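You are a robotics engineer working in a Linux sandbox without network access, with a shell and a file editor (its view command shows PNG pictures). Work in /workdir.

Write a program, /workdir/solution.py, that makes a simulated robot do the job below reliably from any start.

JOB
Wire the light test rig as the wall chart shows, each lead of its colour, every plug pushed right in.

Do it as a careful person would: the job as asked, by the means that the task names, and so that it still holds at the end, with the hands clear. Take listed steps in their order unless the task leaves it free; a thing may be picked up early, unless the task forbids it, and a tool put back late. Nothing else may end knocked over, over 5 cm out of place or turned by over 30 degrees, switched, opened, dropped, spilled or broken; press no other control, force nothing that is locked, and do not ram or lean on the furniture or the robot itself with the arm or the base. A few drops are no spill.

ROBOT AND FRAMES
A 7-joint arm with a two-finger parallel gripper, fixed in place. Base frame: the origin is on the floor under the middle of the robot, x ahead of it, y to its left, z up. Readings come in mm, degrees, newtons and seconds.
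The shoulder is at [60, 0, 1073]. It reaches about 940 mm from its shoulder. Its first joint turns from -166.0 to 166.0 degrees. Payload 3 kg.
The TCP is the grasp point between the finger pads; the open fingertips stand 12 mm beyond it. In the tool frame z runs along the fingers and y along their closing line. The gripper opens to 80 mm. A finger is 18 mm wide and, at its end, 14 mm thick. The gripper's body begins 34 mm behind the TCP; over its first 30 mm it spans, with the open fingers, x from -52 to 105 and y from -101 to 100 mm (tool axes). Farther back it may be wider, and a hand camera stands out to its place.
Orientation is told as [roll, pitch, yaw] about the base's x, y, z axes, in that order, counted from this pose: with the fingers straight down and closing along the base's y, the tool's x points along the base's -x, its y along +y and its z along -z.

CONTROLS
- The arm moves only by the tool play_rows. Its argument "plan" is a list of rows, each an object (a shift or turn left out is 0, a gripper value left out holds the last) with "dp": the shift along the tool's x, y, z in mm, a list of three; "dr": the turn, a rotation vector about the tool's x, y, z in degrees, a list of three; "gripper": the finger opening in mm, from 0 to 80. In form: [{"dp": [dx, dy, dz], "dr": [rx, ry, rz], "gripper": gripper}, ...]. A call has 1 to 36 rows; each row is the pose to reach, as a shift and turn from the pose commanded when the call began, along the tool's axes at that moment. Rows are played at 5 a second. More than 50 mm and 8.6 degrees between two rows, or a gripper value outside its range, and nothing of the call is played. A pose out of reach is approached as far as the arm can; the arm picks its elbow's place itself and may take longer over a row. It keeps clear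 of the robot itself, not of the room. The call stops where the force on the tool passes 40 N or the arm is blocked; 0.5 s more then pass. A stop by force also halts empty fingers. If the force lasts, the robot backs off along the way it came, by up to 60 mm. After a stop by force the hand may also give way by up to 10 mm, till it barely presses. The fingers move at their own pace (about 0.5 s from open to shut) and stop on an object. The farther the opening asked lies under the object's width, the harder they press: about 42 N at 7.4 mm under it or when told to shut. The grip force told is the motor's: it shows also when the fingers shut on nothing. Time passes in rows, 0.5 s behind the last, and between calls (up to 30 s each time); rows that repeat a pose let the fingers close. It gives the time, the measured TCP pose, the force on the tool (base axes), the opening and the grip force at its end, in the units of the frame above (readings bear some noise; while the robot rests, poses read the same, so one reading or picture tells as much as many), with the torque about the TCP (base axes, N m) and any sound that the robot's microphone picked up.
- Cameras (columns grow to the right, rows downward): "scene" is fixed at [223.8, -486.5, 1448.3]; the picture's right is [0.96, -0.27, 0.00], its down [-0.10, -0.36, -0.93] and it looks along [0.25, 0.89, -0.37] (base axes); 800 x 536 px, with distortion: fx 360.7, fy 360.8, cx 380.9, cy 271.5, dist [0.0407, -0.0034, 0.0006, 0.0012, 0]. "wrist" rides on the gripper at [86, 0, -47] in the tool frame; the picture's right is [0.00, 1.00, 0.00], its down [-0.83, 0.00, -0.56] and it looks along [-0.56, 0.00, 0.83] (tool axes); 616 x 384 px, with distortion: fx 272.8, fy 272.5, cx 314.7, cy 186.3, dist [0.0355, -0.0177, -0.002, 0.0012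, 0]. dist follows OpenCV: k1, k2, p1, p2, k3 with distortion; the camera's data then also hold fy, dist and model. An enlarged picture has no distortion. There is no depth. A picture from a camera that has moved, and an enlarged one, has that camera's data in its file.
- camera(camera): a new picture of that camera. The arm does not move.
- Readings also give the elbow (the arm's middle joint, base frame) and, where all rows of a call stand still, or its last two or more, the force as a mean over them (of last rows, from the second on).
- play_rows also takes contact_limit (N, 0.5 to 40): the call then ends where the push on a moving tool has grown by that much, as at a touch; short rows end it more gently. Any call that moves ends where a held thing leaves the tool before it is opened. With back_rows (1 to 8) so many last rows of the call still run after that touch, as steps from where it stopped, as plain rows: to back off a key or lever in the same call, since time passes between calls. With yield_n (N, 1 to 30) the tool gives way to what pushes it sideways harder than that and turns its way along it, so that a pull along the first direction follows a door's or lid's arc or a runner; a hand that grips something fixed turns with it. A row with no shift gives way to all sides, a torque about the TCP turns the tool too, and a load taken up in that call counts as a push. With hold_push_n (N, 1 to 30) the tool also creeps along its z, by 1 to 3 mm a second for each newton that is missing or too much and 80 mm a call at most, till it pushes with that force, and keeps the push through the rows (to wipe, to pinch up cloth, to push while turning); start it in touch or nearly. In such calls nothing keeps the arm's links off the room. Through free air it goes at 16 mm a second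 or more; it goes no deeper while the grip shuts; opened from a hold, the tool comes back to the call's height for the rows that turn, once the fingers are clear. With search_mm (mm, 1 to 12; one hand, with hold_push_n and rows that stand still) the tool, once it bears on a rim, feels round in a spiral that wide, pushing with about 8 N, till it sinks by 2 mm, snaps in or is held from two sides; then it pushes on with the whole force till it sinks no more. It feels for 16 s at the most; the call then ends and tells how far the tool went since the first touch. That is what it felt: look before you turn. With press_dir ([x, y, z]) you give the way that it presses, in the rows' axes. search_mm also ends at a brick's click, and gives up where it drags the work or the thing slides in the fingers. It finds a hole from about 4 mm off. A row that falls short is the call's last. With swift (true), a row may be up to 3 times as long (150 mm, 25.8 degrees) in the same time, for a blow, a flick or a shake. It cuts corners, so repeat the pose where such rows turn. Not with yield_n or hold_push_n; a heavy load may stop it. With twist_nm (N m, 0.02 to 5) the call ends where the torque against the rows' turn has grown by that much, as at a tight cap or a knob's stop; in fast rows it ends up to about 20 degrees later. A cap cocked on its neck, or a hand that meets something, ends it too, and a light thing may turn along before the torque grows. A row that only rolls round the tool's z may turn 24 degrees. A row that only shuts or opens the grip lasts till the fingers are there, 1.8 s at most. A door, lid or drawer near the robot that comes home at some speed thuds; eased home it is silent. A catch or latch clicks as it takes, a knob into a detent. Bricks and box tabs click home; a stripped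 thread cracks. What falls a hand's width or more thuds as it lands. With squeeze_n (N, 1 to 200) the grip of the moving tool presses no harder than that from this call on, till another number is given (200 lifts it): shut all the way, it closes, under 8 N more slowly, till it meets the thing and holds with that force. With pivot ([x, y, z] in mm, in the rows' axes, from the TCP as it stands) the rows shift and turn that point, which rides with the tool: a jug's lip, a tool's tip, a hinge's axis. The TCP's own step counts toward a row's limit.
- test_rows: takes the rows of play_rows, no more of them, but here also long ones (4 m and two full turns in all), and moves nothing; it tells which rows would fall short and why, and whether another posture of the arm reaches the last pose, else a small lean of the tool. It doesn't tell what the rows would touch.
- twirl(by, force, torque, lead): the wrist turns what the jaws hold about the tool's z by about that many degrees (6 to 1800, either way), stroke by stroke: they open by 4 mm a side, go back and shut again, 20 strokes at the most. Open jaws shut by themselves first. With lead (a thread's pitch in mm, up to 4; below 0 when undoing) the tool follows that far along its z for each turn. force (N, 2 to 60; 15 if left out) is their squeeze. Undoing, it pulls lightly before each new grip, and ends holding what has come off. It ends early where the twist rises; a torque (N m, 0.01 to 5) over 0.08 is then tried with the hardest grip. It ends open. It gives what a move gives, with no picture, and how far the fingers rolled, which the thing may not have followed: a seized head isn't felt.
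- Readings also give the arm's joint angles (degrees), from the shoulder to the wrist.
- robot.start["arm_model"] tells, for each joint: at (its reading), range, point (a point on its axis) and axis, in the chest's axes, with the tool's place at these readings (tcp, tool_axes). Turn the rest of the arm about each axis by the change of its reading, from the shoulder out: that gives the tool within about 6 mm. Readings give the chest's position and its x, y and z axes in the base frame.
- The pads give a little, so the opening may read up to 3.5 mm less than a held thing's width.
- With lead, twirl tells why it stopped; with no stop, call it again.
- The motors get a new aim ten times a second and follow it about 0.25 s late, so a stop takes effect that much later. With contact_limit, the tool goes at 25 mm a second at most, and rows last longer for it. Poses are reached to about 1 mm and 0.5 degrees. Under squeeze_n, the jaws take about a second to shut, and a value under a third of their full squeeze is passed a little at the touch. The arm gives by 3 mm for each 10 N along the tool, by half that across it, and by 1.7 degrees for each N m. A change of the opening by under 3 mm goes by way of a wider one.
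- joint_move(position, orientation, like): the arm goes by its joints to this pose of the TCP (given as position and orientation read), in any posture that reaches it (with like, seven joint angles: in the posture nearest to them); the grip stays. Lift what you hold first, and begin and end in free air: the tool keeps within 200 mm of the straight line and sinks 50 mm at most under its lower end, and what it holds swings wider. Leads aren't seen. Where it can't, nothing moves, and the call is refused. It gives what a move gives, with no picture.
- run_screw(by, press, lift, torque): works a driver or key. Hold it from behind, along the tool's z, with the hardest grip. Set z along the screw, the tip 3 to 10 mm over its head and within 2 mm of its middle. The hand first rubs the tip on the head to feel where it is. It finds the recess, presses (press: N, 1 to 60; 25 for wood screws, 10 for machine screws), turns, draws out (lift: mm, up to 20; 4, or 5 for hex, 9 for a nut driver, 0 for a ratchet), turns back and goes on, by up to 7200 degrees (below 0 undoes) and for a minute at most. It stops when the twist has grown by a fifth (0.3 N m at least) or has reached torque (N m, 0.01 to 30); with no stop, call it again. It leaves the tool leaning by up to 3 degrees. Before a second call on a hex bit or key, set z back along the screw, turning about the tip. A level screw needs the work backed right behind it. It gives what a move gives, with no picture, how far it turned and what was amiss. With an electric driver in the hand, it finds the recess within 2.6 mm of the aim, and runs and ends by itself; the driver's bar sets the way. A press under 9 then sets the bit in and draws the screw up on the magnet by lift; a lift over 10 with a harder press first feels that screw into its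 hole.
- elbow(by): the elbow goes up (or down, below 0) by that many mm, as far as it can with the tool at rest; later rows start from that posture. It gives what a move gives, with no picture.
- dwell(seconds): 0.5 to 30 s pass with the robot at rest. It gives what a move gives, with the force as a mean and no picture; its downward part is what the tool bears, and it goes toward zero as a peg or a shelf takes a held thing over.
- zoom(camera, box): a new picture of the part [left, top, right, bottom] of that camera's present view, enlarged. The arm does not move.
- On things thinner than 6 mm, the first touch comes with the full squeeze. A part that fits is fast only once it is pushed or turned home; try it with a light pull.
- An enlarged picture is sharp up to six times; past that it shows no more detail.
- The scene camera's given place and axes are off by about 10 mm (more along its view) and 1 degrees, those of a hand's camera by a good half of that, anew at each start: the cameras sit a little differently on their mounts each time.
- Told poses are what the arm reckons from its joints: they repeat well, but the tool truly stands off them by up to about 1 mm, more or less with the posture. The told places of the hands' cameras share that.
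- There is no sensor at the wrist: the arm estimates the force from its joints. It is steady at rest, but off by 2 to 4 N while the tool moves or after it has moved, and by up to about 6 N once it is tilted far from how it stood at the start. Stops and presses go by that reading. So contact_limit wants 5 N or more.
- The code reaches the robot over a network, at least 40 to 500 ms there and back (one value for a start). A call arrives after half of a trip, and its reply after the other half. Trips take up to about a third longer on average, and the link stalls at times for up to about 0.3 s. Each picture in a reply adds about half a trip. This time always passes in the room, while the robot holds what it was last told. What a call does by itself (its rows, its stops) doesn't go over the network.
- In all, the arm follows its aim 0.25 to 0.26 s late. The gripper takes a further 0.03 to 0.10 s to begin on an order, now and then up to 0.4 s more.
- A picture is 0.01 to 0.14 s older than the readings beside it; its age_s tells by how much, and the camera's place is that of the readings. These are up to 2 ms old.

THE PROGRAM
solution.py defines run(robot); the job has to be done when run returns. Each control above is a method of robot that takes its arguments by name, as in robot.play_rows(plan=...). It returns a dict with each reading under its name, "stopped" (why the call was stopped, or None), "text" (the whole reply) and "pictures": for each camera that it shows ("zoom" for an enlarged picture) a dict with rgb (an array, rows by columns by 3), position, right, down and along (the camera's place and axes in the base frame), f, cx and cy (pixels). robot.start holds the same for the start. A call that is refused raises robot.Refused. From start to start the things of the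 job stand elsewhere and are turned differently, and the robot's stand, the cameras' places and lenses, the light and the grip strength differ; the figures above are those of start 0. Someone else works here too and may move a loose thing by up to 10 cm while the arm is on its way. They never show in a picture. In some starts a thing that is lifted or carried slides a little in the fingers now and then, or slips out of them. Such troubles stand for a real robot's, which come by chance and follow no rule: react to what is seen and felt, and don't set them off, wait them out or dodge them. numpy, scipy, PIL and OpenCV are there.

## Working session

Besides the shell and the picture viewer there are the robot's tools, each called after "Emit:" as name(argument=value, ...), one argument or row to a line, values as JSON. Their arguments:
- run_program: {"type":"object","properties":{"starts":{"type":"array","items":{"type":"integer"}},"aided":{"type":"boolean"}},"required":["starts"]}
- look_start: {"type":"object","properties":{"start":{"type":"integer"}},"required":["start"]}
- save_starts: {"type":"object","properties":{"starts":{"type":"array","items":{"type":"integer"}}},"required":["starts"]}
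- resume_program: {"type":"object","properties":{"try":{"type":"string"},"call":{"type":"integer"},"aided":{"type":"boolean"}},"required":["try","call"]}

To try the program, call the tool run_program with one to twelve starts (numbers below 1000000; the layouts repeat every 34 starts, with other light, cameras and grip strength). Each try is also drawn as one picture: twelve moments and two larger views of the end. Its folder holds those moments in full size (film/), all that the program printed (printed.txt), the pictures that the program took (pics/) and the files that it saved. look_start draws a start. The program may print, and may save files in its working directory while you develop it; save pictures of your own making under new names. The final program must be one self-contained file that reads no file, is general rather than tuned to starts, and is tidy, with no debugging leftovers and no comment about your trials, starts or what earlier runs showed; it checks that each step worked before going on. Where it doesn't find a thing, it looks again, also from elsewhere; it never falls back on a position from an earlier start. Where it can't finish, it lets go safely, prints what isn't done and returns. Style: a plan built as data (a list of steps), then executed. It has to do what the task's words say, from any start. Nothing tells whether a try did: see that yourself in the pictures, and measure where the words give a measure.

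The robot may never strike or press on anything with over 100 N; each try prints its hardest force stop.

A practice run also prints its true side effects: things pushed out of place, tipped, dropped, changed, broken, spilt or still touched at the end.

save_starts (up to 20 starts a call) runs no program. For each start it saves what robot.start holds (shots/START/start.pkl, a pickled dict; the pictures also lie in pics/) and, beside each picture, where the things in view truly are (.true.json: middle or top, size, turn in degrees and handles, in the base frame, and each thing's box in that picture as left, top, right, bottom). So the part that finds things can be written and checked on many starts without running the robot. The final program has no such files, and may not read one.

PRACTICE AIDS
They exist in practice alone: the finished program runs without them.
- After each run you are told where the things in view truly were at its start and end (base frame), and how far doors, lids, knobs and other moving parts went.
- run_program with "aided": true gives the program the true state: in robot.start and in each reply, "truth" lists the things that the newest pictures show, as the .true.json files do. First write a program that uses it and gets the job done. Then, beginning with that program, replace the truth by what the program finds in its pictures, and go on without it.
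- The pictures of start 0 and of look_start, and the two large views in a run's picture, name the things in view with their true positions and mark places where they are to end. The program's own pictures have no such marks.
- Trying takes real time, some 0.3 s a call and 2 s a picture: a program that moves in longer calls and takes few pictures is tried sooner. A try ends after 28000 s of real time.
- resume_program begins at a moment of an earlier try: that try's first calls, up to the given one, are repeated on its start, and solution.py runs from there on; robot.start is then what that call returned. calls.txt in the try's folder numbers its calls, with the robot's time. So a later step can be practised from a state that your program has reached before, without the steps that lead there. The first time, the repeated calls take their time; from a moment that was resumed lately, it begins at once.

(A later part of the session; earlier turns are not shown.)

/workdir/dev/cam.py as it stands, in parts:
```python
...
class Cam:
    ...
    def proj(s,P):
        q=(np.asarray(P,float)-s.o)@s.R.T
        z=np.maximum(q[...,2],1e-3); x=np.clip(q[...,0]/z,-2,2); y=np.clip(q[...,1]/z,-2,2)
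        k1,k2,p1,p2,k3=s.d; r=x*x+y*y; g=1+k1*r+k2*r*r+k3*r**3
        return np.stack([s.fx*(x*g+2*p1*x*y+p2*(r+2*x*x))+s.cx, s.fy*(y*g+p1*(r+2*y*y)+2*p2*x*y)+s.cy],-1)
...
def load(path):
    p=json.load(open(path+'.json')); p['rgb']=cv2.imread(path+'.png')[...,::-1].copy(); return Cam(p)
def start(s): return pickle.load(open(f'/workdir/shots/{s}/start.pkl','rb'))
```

View /workdir/tmp/o.png

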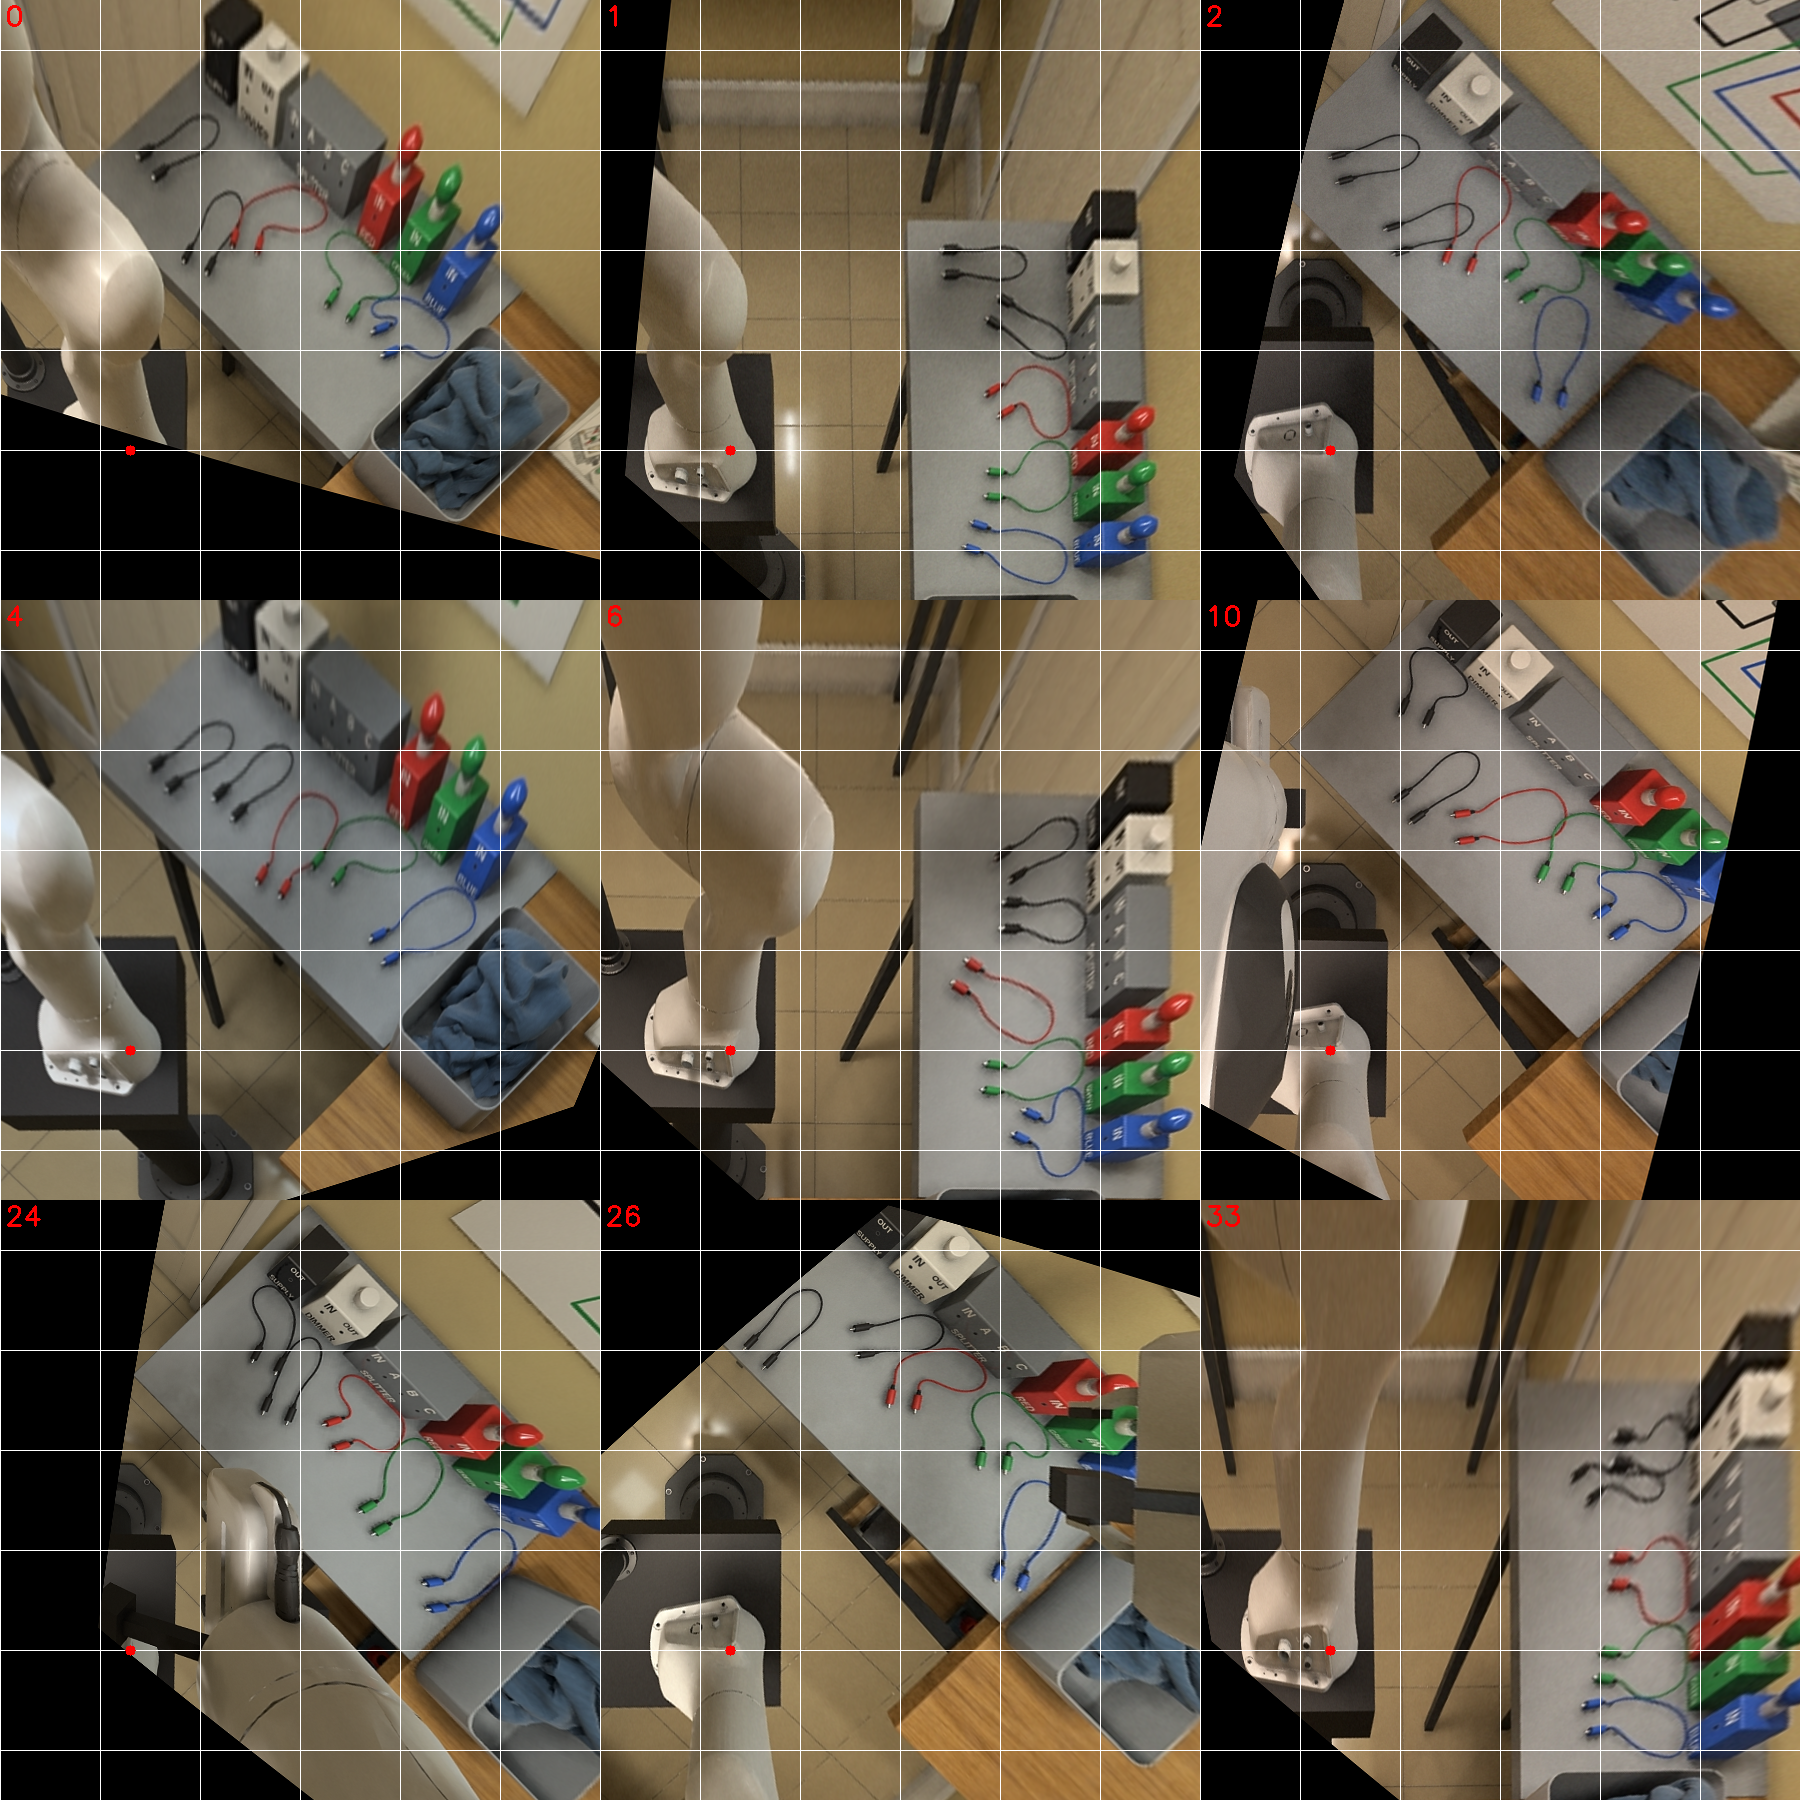

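```bash
cd /workdir; cat > dev/base.py <<'E'
import time, pickle
import numpy as np, cv2
from scipy.spatial.transform import Rotation as Rot
R0=np.diag([-1.,1,-1])
def rmat(rpy): return Rot.from_euler('xyz',rpy,degrees=True).as_matrix()@R0
def rpy(R): return Rot.from_matrix(R@R0).as_euler('xyz',degrees=True)
def toolR(yaw,lean):
    "camera side (+x) points to heading yaw; fingers tilt toward that heading by lean"
    return Rot.from_euler('ZY',[yaw,-lean],degrees=True).as_matrix()@np.diag([1.,-1,-1])
class Arm:
    def __init__(s,robot):
        s.r=robot; s.last=robot.start; s.p=np.array(robot.start['position'],float); s.R=rmat(robot.start['orientation'])
    def go(s,way,grip=None,step=40,turn=8,**kw):
        poses=[]; p,R=s.p,s.R
        for q,Q in way:
            q=np.array(q,float); rv=Rot.from_matrix(R.T@Q).as_rotvec()
            n=int(max(1,np.ceil(np.linalg.norm(q-p)/step),np.ceil(np.degrees(np.linalg.norm(rv))/turn)))
            for i in range(1,n+1): poses.append((p+(q-p)*i/n,R@Rot.from_rotvec(rv*i/n).as_matrix()))
            p,R=q,Q
        while poses:
            k=0; rows=[]
            for q,Q in poses[:20]:
                row={'dp':(s.R.T@(q-s.p)).tolist(),'dr':np.degrees(Rot.from_matrix(s.R.T@Q).as_rotvec()).tolist()}
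                if grip is not None: row['gripper']=grip
                rows.append(row)
            r=s.r.play_rows(plan=rows,**kw); s.last=r
            s.p,s.R=poses[len(rows)-1]; poses=poses[len(rows):]
            e=np.linalg.norm(np.array(r['position'])-s.p)
            if r['stopped'] or e>5:
                print('STOP',r['text']); s.p=np.array(r['position'],float); s.R=rmat(r['orientation']); break
        return r
E
cat > dev/ex1.py <<'E'
def run(robot):
    a=Arm(robot); P={}
    t=time.time()
    r=robot.zoom(camera='scene',box=[380,0,560,200]); print(r['text'], {k:v for k,v in r['pictures']['zoom'].items() if k!='rgb'},r['pictures']['zoom']['rgb'].shape)
    n=np.array([np.cos(np.radians(49)),np.sin(np.radians(49)),0]); u=np.array([n[1],-n[0],0]); O=np.array([550,490,740.]); Z=np.array([0,0,1.])
    r=a.go([(O-n*250+Z*250,toolR(229,0))]); print(r['text'],list(r['pictures']),list(r))
    robot.camera(camera='wrist')
    for yaw in (184,139,94,49):
        r=a.go([(O-n*250+Z*250,toolR(yaw,0))]); print(r['text'])
        c=robot.camera(camera='scene')['pictures']['scene']
        q=np.array([c['right'],c['down'],c['along']])@(a.p+Z*50-c['position']); x=c['cx']+c['f']*q[0]/q[2]; y=c['cy']+c['f']*q[1]/q[2]
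        robot.zoom(camera='scene',box=[x-70,y-50,x+70,y+50])
    for s in (0,-280,200):
        r=a.go([(O-n*130+u*s+Z*100,toolR(49,75))]); print(r['text'])
        robot.camera(camera='wrist')
        robot.zoom(camera='wrist',box=[158,60,458,260])
    r=a.go([(O-n*150+Z*120,toolR(49,35))]); print(r['text'])
    robot.camera(camera='wrist')
    robot.zoom(camera='wrist',box=[208,200,408,380])
    print(time.time()-t)
E
cat dev/base.py dev/ex1.py > solution.py
```

```text
(no output)
```

Emit:
run_program(
  starts=[4],
  aided=true,
)

```text
start 4: the program ran to its end; ended at 20 s after 27 calls; force stops 0; side effects: none; picture: runs/003_start4/film.png
truly, at the start (base frame, mm): black test lead middle [226.0, 580.0, 743.0]; black barrel plug middle [134.0, 543.0, 747.0], turned 127.0 degrees; black barrel plug middle [165.0, 501.0, 747.0], turned 127.0 degrees; black test lead middle [342.0, 533.0, 743.0]; black barrel plug middle [255.0, 486.0, 747.0], turned 134.0 degrees; black barrel plug middle [291.0, 448.0, 747.0], turned 134.0 degrees; green test lead middle [555.0, 392.0, 743.0]; green barrel plug middle [442.0, 357.0, 747.0], turned 141.0 degrees; green barrel plug middle [482.0, 325.0, 747.0], turned 141.0 degrees; blue test lead middle [674.0, 245.0, 743.0]; blue barrel plug middle [558.0, 212.0, 747.0], turned 118.0 degrees; blue barrel plug middle [582.0, 166.0, 747.0], turned 118.0 degrees; red test lead middle [416.0, 416.0, 743.0]; red barrel plug middle [333.0, 328.0, 747.0], turned 149.0 degrees; red barrel plug middle [377.0, 302.0, 747.0], turned 149.0 degrees
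truly, at the end (base frame, mm): black test lead middle [226.0, 580.0, 743.0]; black barrel plug middle [134.0, 543.0, 747.0], turned 127.0 degrees; black barrel plug middle [165.0, 501.0, 747.0], turned 127.0 degrees; black test lead middle [342.0, 533.0, 743.0]; black barrel plug middle [255.0, 486.0, 747.0], turned 134.0 degrees; black barrel plug middle [291.0, 448.0, 747.0], turned 134.0 degrees; green test lead middle [555.0, 392.0, 743.0]; green barrel plug middle [442.0, 357.0, 747.0], turned 141.0 degrees; green barrel plug middle [482.0, 325.0, 747.0], turned 141.0 degrees; blue test lead middle [674.0, 245.0, 743.0]; blue barrel plug middle [558.0, 212.0, 747.0], turned 118.0 degrees; blue barrel plug middle [582.0, 166.0, 747.0], turned 118.0 degrees; red test lead middle [416.0, 416.0, 743.0]; red barrel plug middle [333.0, 328.0, 747.0], turned 149.0 degrees; red barrel plug middle [377.0, 302.0, 747.0], turned 149.0 degrees
-129.0]
ft_force: [0.9, 0.2, 0.0]
wrist_torque: [-0.11, -0.04, -0.02]
gripper_width: 80.1
grip_force: 0.1
joint angles: [-52.4, -98.9, 71.1, 139.0, 85.0, 107.7, 118.8]
elbow: [-70.9, 298.0, 1050.9]
out of reach, approached as far as the arm can: row 1 (row 1: joint 2, 7 at its end (1 is at the shoulder); short by 10.0 mm and 4.0 degrees)
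joints allow a turn about the tool's z of: [0.0, -330.0]
chest position: [0.1, 0.2, 1073.1]
chest axes: [[1.0, 0.0, 0.0], [0.0, 1.0, 0.0], [0.0, 0.0, 1.0]]
STOP clock: 14.9
position: [389.4, 305.6, 981.1]
orientation: [-0.2, 4.7, -128.5]
ft_force: [0.6, 0.5, 0.5]
wrist_torque: [-0.21, 0.13, -0.09]
gripper_width: 80.1
grip_force: 0.2
joint angles: [-51.5, -99.2, 71.5, 139.7, 86.2, 107.0, 118.8]
elbow: [-75.0, 296.1, 1048.0]
out of reach, approached as far as the arm can: row 1 (row 1: joint 2, 7 at its end (1 is at the shoulder); short by 34.0 mm and 7.0 degrees)
joints allow a turn about the tool's z of: [0.0, -330.0]
chest position: [0.1, 0.2, 1073.1]
chest axes: [[1.0, 0.0, 0.0], [0.0, 1.0, 0.0], [0.0, 0.0, 1.0]]
clock: 14.9
position: [389.4, 305.6, 981.1]
orientation: [-0.2, 4.7, -128.5]
ft_force: [0.6, 0.5, 0.5]
wrist_torque: [-0.21, 0.13, -0.09]
gripper_width: 80.1
grip_force: 0.2
joint angles: [-51.5, -99.2, 71.5, 139.7, 86.2, 107.0, 118.8]
elbow: [-75.0, 296.1, 1048.0]
out of reach, approached as far as the arm can: row 1 (row 1: joint 2, 7 at its end (1 is at the shoulder); short by 34.0 mm and 7.0 degrees)
joints allow a turn about the tool's z of: [0.0, -330.0]
chest position: [0.1, 0.2, 1073.1]
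chest axes: [[1.0, 0.0, 0.0], [0.0, 1.0, 0.0], [0.0, 0.0, 1.0]]
clock: 18.0
position: [616.0, 261.3, 839.0]
orientation: [-0.4, 74.9, -131.6]
ft_force: [0.1, -1.2, -1.4]
wrist_torque: [0.21, 0.32, 0.36]
gripper_width: 80.1
grip_force: 0.1
joint angles: [-97.4, -58.2, 121.2, 132.6, 163.8, 77.7, 48.6]
elbow: [168.1, 279.0, 1202.9]
joints allow a turn about the tool's z of: [100.0, -250.0]
chest position: [0.2, 0.1, 1073.1]
chest axes: [[1.0, -0.0002, 0.0], [0.0002, 1.0, 0.0], [0.0, 0.0, 1.0]]
clock: 20.1
position: [451.7, 377.3, 860.2]
orientation: [-0.1, 35.0, -131.3]
ft_force: [0.7, 0.1, 0.1]
wrist_torque: [0.04, 0.2, 0.27]
gripper_width: 80.1
grip_force: 0.1
joint angles: [-70.3, -36.0, 121.8, 133.2, 118.5, 22.5, 84.1]
elbow: [51.8, 230.9, 1303.1]
joints allow a turn about the tool's z of: [60.0, -320.0]
chest position: [0.1, 0.2, 1073.1]
chest axes: [[1.0, 0.0, 0.0], [0.0, 1.0, 0.0], [0.0, 0.0, 1.0]]
30.534207820892334
```

```bash
cd /workdir; ls runs/003_start4 runs/003_start4/*; head -60 runs/003_start4/printed.txt; cat runs/003_start4/calls.txt
```

```text
runs/003_start4/calls.txt
runs/003_start4/film.png
runs/003_start4/printed.txt
runs/003_start4/solution.py

runs/003_start4:
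calls.txt
film
film.png
pics
printed.txt
solution.py

runs/003_start4/film:
00_0s.png
01_4s.png
02_4s.png
03_6s.png
04_6s.png
05_9s.png
06_9s.png
07_12s.png
08_12s.png
09_18s.png
10_18s.png
11_20s.png

runs/003_start4/pics:
000_scene.json
000_scene.png
000_wrist.json
000_wrist.png
001_zoom.json
001_zoom.png
003_wrist.json
003_wrist.png
005_scene.json
005_scene.png
006_zoom.json
006_zoom.png
008_scene.json
008_scene.png
009_zoom.json
009_zoom.png
011_scene.json
011_scene.png
012_zoom.json
012_zoom.png
014_scene.json
014_scene.png
015_zoom.json
015_zoom.png
017_wrist.json
017_wrist.png
018_zoom.json
018_zoom.png
020_wrist.json
020_wrist.png
021_zoom.json
021_zoom.png
024_wrist.json
024_wrist.png
025_zoom.json
025_zoom.png
027_wrist.json
027_wrist.png
028_zoom.json
028_zoom.png
2.74 times; it has an f, cx and cy of its own {'position': array([ 396.7, -489.1, 1444. ]), 'right': array([0.9574, 0.2886, 0.    ]), 'down': array([ 0.1885, -0.6253, -0.7573]), 'along': array([-0.2186,  0.7251, -0.653 ]), 'f': 1047.3, 'cx': 158.5, 'cy': 731.8, 'age_s': 0.054} (538, 800, 3)
clock: 2.2
position: [385.9, 301.4, 990.0]
orientation: [0.2, -0.3, 49.1]
ft_force: [1.3, 0.7, -0.1]
wrist_torque: [-0.27, 0.12, -0.02]
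gripper_width: 80.1
grip_force: 0.0
joint angles: [54.0, -11.7, -11.3, 144.6, -2.8, 46.6, -4.2]
elbow: [82.0, 3.0, 1399.1]
joints allow a turn about the tool's z of: [120.0, -210.0]
chest position: [0.2, 0.2, 1073.1]
chest axes: [[1.0, 0.0, -0.0001], [0.0, 1.0, 0.0], [0.0001, 0.0, 1.0]] [] ['stopped', 'text', 'clock', 'position', 'orientation', 'ft_force', 'wrist_torque', 'gripper_width', 'grip_force', 'joint angles', 'elbow', "joints allow a turn about the tool's z of", 'chest position', 'chest axes', 'truth', 'pictures']
clock: 4.2
position: [386.2, 301.1, 990.0]
orientation: [0.1, 0.1, 3.8]
ft_force: [2.5, -0.8, -0.8]
wrist_torque: [-0.05, 0.24, 0.13]
gripper_width: 80.1
grip_force: 0.1
joint angles: [48.5, -11.3, -5.8, 144.3, -1.3, 47.0, 39.9]
elbow: [78.1, 8.1, 1399.0]
joints allow a turn about the tool's z of: [80.0, -290.0]
chest position: [0.1, 0.2, 1073.1]
chest axes: [[1.0, 0.0, 0.0], [0.0, 1.0, 0.0], [0.0, 0.0, 1.0]]
clock: 6.3
position: [385.9, 301.7, 990.0]
orientation: [0.1, 0.0, -41.1]
ft_force: [0.5, -0.2, 0.5]
wrist_torque: [0.09, -0.06, -0.02]
gripper_width: 80.1
grip_force: 0.0
joint angles: [47.0, -11.3, -4.2, 144.4, -1.1, 46.8, 84.7]
elbow: [77.0, 10.2, 1398.9]
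joints allow a turn about the tool's z of: [30.0, -300.0]
chest position: [0.1, 0.2, 1073.1]
chest axes: [[1.0, 0.0, 0.0], [0.0, 1.0, 0.0], [0.0, 0.0, 1.0]]
clock: 8.7
position: [386.3, 300.9, 990.2]
orientation: [-0.1, 0.1, -86.1]
ft_force: [1.0, -0.1, 0.1]
wrist_torque: [0.01, 0.03, -0.07]
gripper_width: 80.1
grip_force: 0.2
joint angles: [0.2, -15.2, 42.4, 144.0, 13.9, 48.1, 118.4]
elbow: [35.8, 56.0, 1394.0]
joints allow a turn about the tool's z of: [30.0, -340.0]
chest position: [0.1, 0.2, 1073.1]
chest axes: [[1.0, 0.0, 0.0001], [0.0, 1.0, 0.0], [-0.0001, 0.0, 1.0]]
clock: 11.8
position: [386.4, 300.2, 990.6]
orientation: [0.0, -0.1, -129.0]
ft_force: [1.1, 0.1, 0.1]
wrist_torque: [-0.08, 0.18, 0.15]
gripper_width: 80.1
grip_force: 0.1
joint angles: [-53.7, -98.5, 69.8, 136.7, 80.9, 110.1, 118.5]
elbow: [-64.8, 301.0, 1055.0]
joints allow a turn about the tool's z of: [0.0, -360.0]
chest position: [0.1, 0.2, 1073.1]
1 0.1 s zoom
2 2.2 s play_rows
3 2.3 s camera
4 4.2 s play_rows
5 4.3 s camera
6 4.5 s zoom
7 6.3 s play_rows
8 6.5 s camera
9 6.6 s zoom
10 8.7 s play_rows
11 8.9 s camera
12 9.0 s zoom
13 11.8 s play_rows
14 11.9 s camera
15 12.1 s zoom
16 13.8 s play_rows
17 13.9 s camera
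18 14.1 s zoom
19 14.9 s play_rows
20 15.1 s camera
21 15.2 s zoom
22 18.0 s play_rows
23 18.1 s camera
24 18.2 s zoom
25 20.1 s play_rows
26 20.2 s camera
27 20.4 s zoom
```

View /workdir/runs/003_start4/film.png

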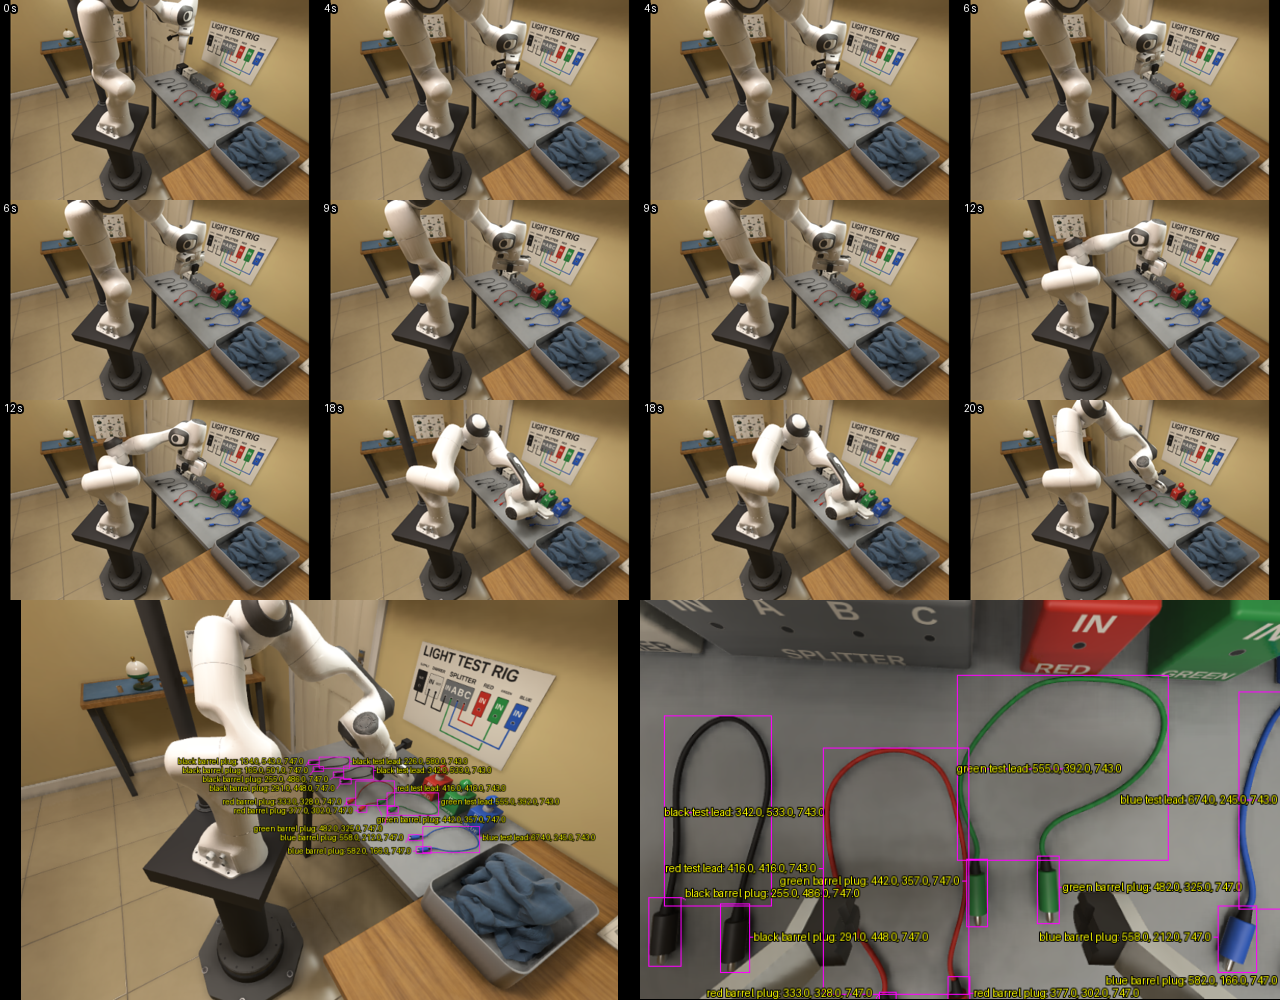

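```bash
cd /workdir; cat > dev/mont.py <<'E'
import sys, cv2, numpy as np, os
out=sys.argv[1]; cols=int(sys.argv[2]); W=int(sys.argv[3]); ims=[]
for f in sys.argv[4:]:
    im=cv2.imread(f); 
    im=cv2.resize(im,(W,int(im.shape[0]*W/im.shape[1])),interpolation=cv2.INTER_AREA if im.shape[1]>W else cv2.INTER_CUBIC)
    cv2.putText(im,os.path.basename(f)[:-4],(4,16),0,0.55,(0,255,255),1); ims.append(im)
H=max(i.shape[0] for i in ims)
ims=[np.vstack([i,np.zeros((H-i.shape[0],W,3),np.uint8)]) for i in ims]
while len(ims)%cols: ims.append(np.zeros_like(ims[0]))
cv2.imwrite(out,np.vstack([np.hstack(ims[i:i+cols]) for i in range(0,len(ims),cols)]))
E
cd runs/003_start4/pics; python3 ../../../dev/mont.py /workdir/tmp/a.png 2 800 006_zoom.png 009_zoom.png 012_zoom.png 015_zoom.png; python3 ../../../dev/mont.py /workdir/tmp/b.png 2 800 003_wrist.png 024_wrist.png 025_zoom.png 028_zoom.png; cat 025_zoom.json 024_wrist.json; python3 -c "
import cv2;print(cv2.imread('025_zoom.png').shape)"; tail -100 ../printed.txt | grep -i times
```

```text
{"position": [600.5, 243.7, 933.6], "right": [0.7531, -0.6579, -0.003], "down": [-0.5008, -0.5703, -0.6511], "along": [0.4267, 0.4919, -0.759], "f": 527.8, "cx": 321.1, "cy": 242.3, "age_s": 0.02}{"position": [600.5, 243.6, 933.6], "right": [0.753, -0.6581, -0.0027], "down": [-0.5006, -0.5702, -0.6513], "along": [0.4271, 0.4917, -0.7588], "f": 272.8, "cx": 314.7, "cy": 186.3, "fy": 272.5, "dist": [0.0355, -0.0177, -0.002, 0.0012, 0], "model": "radial", "age_s": 0.04}(385, 616, 3)
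```

View /workdir/tmp/a.png

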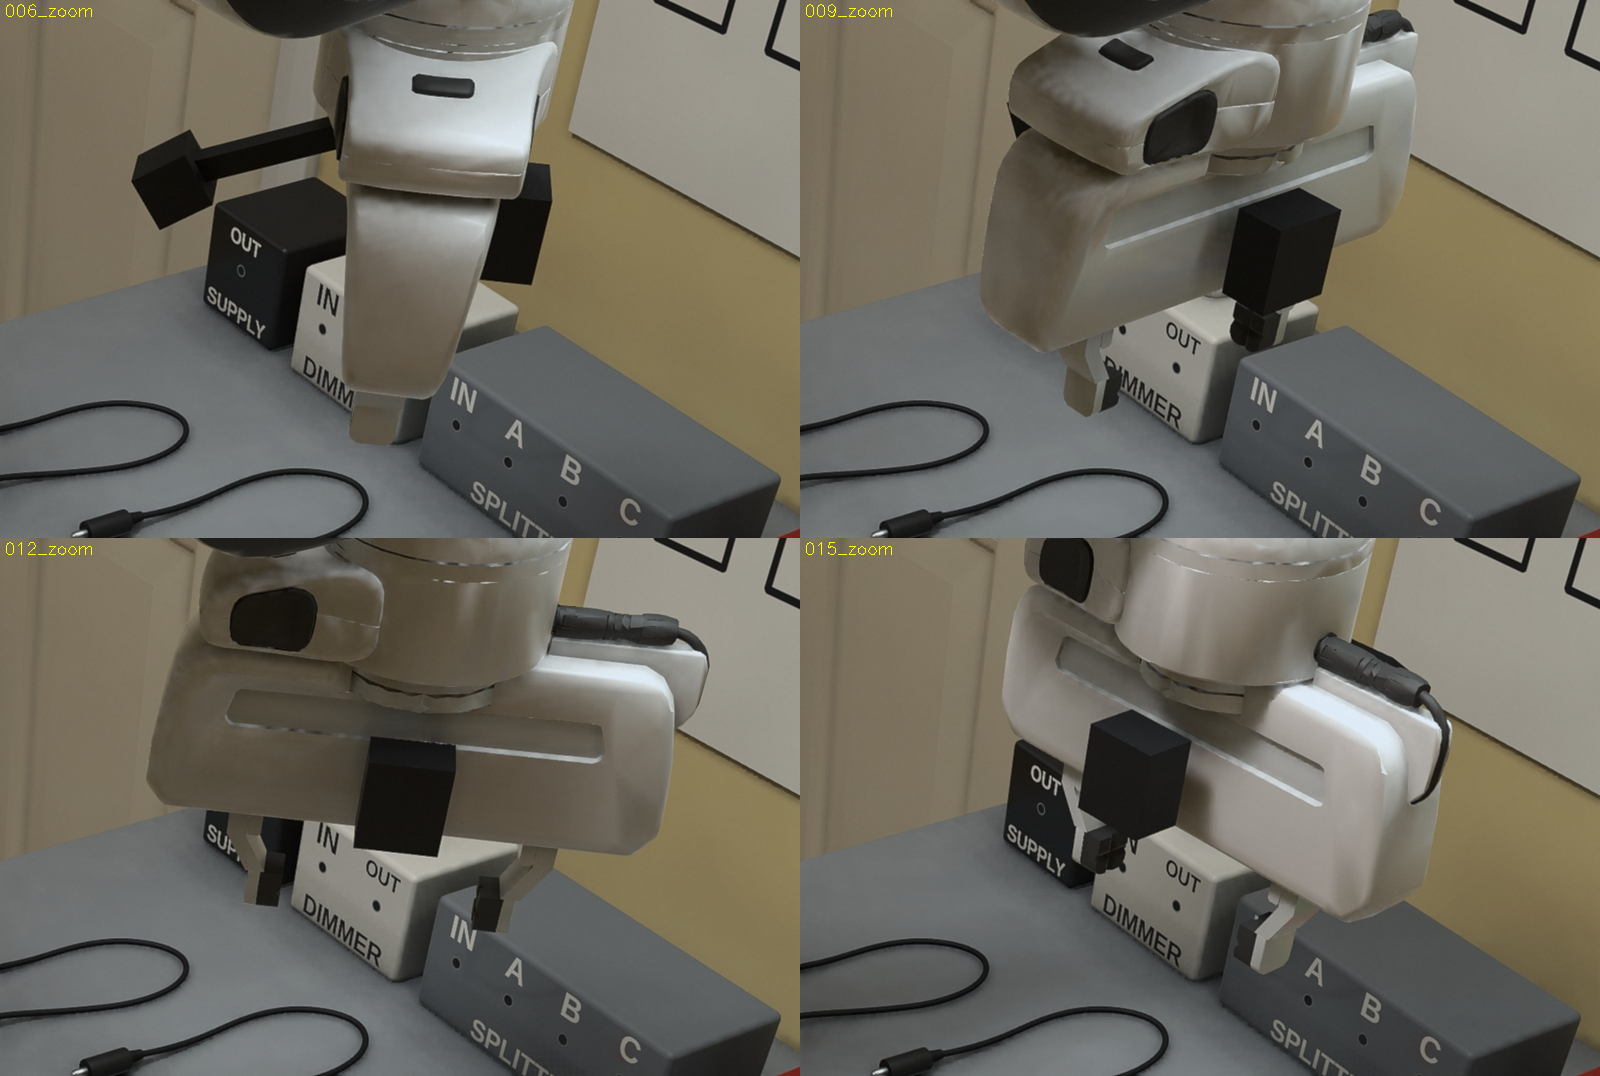

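View /workdir/tmp/b.png

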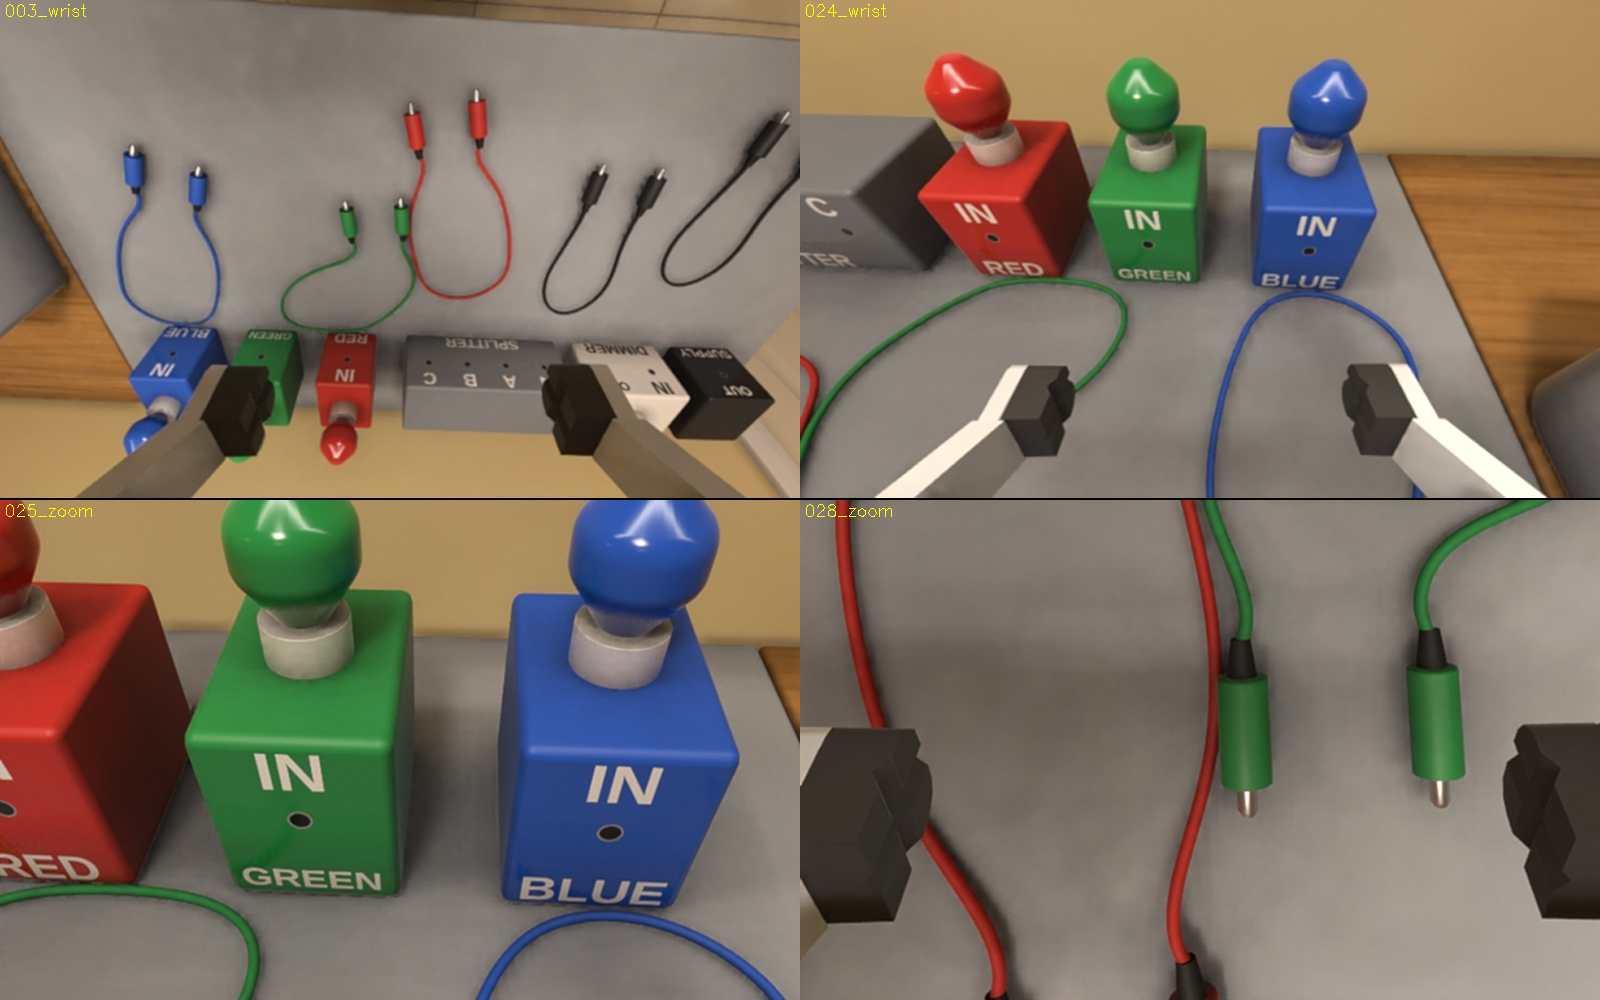

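```bash
cd /workdir; cat > tmp/hand.py <<'E'
import sys; sys.path.insert(0,'dev')
from cam import *; from base import *
from scipy.optimize import least_squares
D='runs/003_start4/pics/'
V={'006':([386.2,301.1,990],[.1,.1,3.8]),'009':([385.9,301.7,990],[.1,0,-41.1]),'012':([386.3,300.9,990.2],[-.1,.1,-86.1]),'015':([386.4,300.2,990.6],[0,-.1,-129])}
C={k:load(D+k+'_zoom') for k in V}
# block corners: (outer?, ysign, top?)
obs=[('009',(0,-1,1),(440,208)),('009',(0,1,1),(499,188)),('009',(1,1,1),(541,209)),('009',(1,-1,1),(481,229)),('009',(0,-1,0),(423,290)),('009',(1,-1,0),(464,314)),('009',(1,1,0),(524,293)),
('012',(0,-1,1),(371,200)),('012',(0,1,1),(456,207)),('012',(1,1,1),(454,241)),('012',(1,-1,1),(366,234)),('012',(1,-1,0),(354,310)),('012',(1,1,0),(437,318)),
('015',(1,-1,1),(289,186)),('015',(0,-1,1),(333,171)),('015',(0,1,1),(392,202)),('015',(1,1,1),(347,219)),('015',(1,-1,0),(278,268)),('015',(1,1,0),(335,301)),('015',(0,1,0),(378,283))]
tips=[('012',(-9,-54,12),(244,365)),('012',(-9,54,12),(509,395))]
def pr(k,pt,x):
    p,o=V[k]; return C[k].proj(np.array(p)+rmat(o)@np.array(pt,float)+x[5:8])
def res(x):
    r=[]
    for k,(a,b,c),uv in obs: r+=list(pr(k,(x[a],b*x[2],x[3+c]),x)-uv)
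    for k,pt,uv in tips: r+=list(pr(k,pt,x)-uv)
    return r+list(x[5:8]*.05)
s=least_squares(res,[-25,-52,20,-34,-80,0,0,0.]); print(s.x.round(1),np.round(s.fun))
x=s.x; ims=[]
def box(im,k,lo,hi,col):
    import itertools
    P=list(itertools.product(*zip(lo,hi)))
    for a in P:
        for b in P:
            if sum(i!=j for i,j in zip(a,b))==1: cv2.line(im,tuple(pr(k,a,x).astype(int)),tuple(pr(k,b,x).astype(int)),col,1)
for k in V:
    im=C[k].rgb.copy()
    box(im,k,(x[1],-x[2],x[4]),(x[0],x[2],x[3]),(255,0,0)); box(im,k,(-20,-100,-60),(20,100,-34),(0,255,0))
    box(im,k,(-9,40,-12),(9,54,12),(0,255,255));box(im,k,(-9,-54,-12),(9,-40,12),(0,255,255)); box(im,k,(75,-15,-70),(105,15,-40),(255,255,0))
    ims.append(im)
cv2.imwrite('tmp/a.png',np.vstack([np.hstack(ims[:2]),np.hstack(ims[2:])])[...,::-1])
E
python3 tmp/hand.py
```

```text
[-29.3 -52.3  15.8 -43.2 -77.3  -3.   -8.4  18.2] [-3.  0. -1.  0.  1.  2.  0.  3. -1. -1.  0.  0. -0. -0.  0. -1. -0.  1.
  1. -5.  3. -7.  0. -2.  1. -0. -0.  2. -1.  2. -1.  2. -0.  1. -1.  1.
 -2.  0. -2.  2.  3.  0.  2.  1. -0. -0.  1.]
```

View /workdir/tmp/a.png

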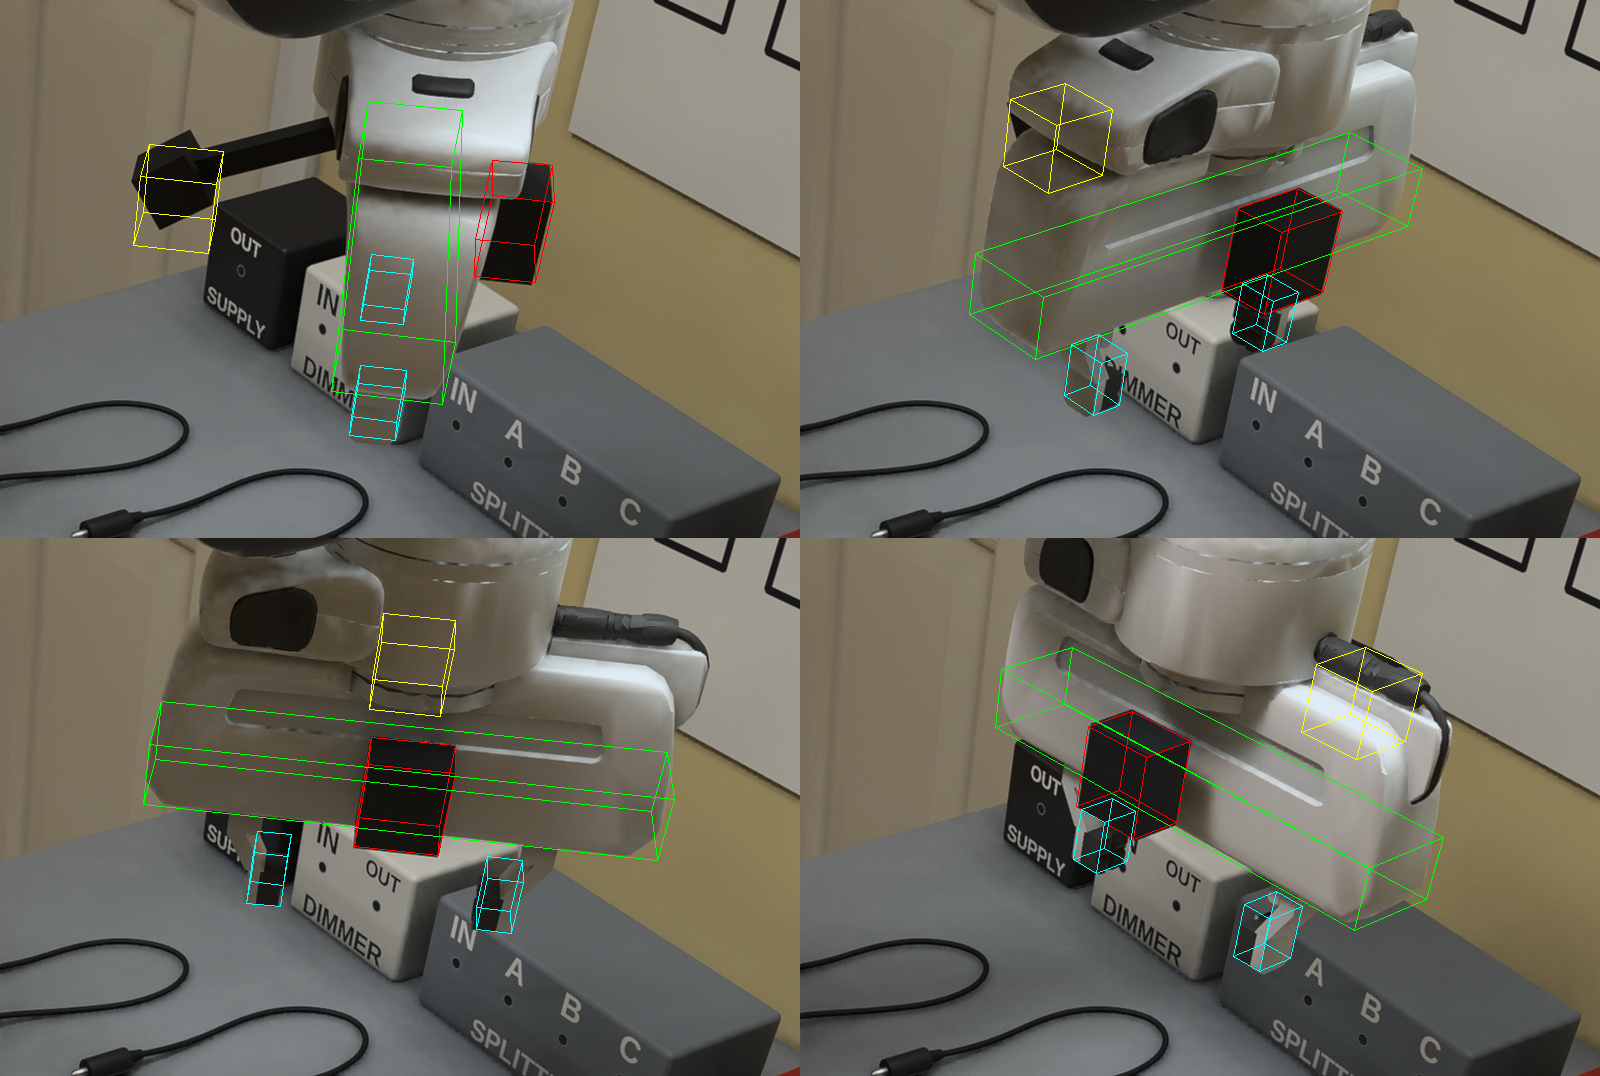

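```bash
cd /workdir; cat > dev/ex2.py <<'E'
def run(robot):
    a=Arm(robot)
    n=np.array([np.cos(np.radians(49)),np.sin(np.radians(49)),0]); u=np.array([n[1],-n[0],0]); O=np.array([550,490,740.]); Z=np.array([0,0,1.])
    def show(r): print(r['position'],r['orientation'],r['joint angles'],r['elbow'],r['ft_force'])
    for s in (-200,150):
        show(a.go([(O-n*150+u*s+Z*230,toolR(229,0))])); robot.camera(camera='wrist')
    show(a.go([(O-n*220+Z*200,toolR(300,0)),(O-n*220+Z*200,toolR(409,30))])); robot.camera(camera='wrist')
    robot.zoom(camera='wrist',box=[254,330,374,384])
    for s in (-300,-180,-40,100,230):
        show(a.go([(O-n*140+u*s+Z*70,toolR(49,70))])); robot.camera(camera='wrist')
        robot.zoom(camera='wrist',box=[158,50,466,242])
    for s in (200,-50,-280):
        show(a.go([(O-n*70+u*s+Z*150,toolR(49,45))])); robot.camera(camera='wrist')
    show(a.go([(O-n*200+Z*200,toolR(49,90))])); robot.camera(camera='wrist')
    show(a.go([(O-n*200+Z*250,toolR(49,120))])); robot.camera(camera='wrist')
    show(a.go([(O-n*200+Z*150,toolR(49,40))])); 
    robot.zoom(camera='wrist',box=[140,260,270,384])
    robot.zoom(camera='wrist',box=[370,260,500,384])
    show(a.go([(a.p,a.R)]*5,grip=14)); robot.zoom(camera='wrist',box=[234,260,394,384])
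    show(a.go([(a.p,a.R)]*5,grip=0)); robot.zoom(camera='wrist',box=[234,260,394,384])
E
cat dev/base.py dev/ex2.py > solution.py
```

```text
(no output)
```

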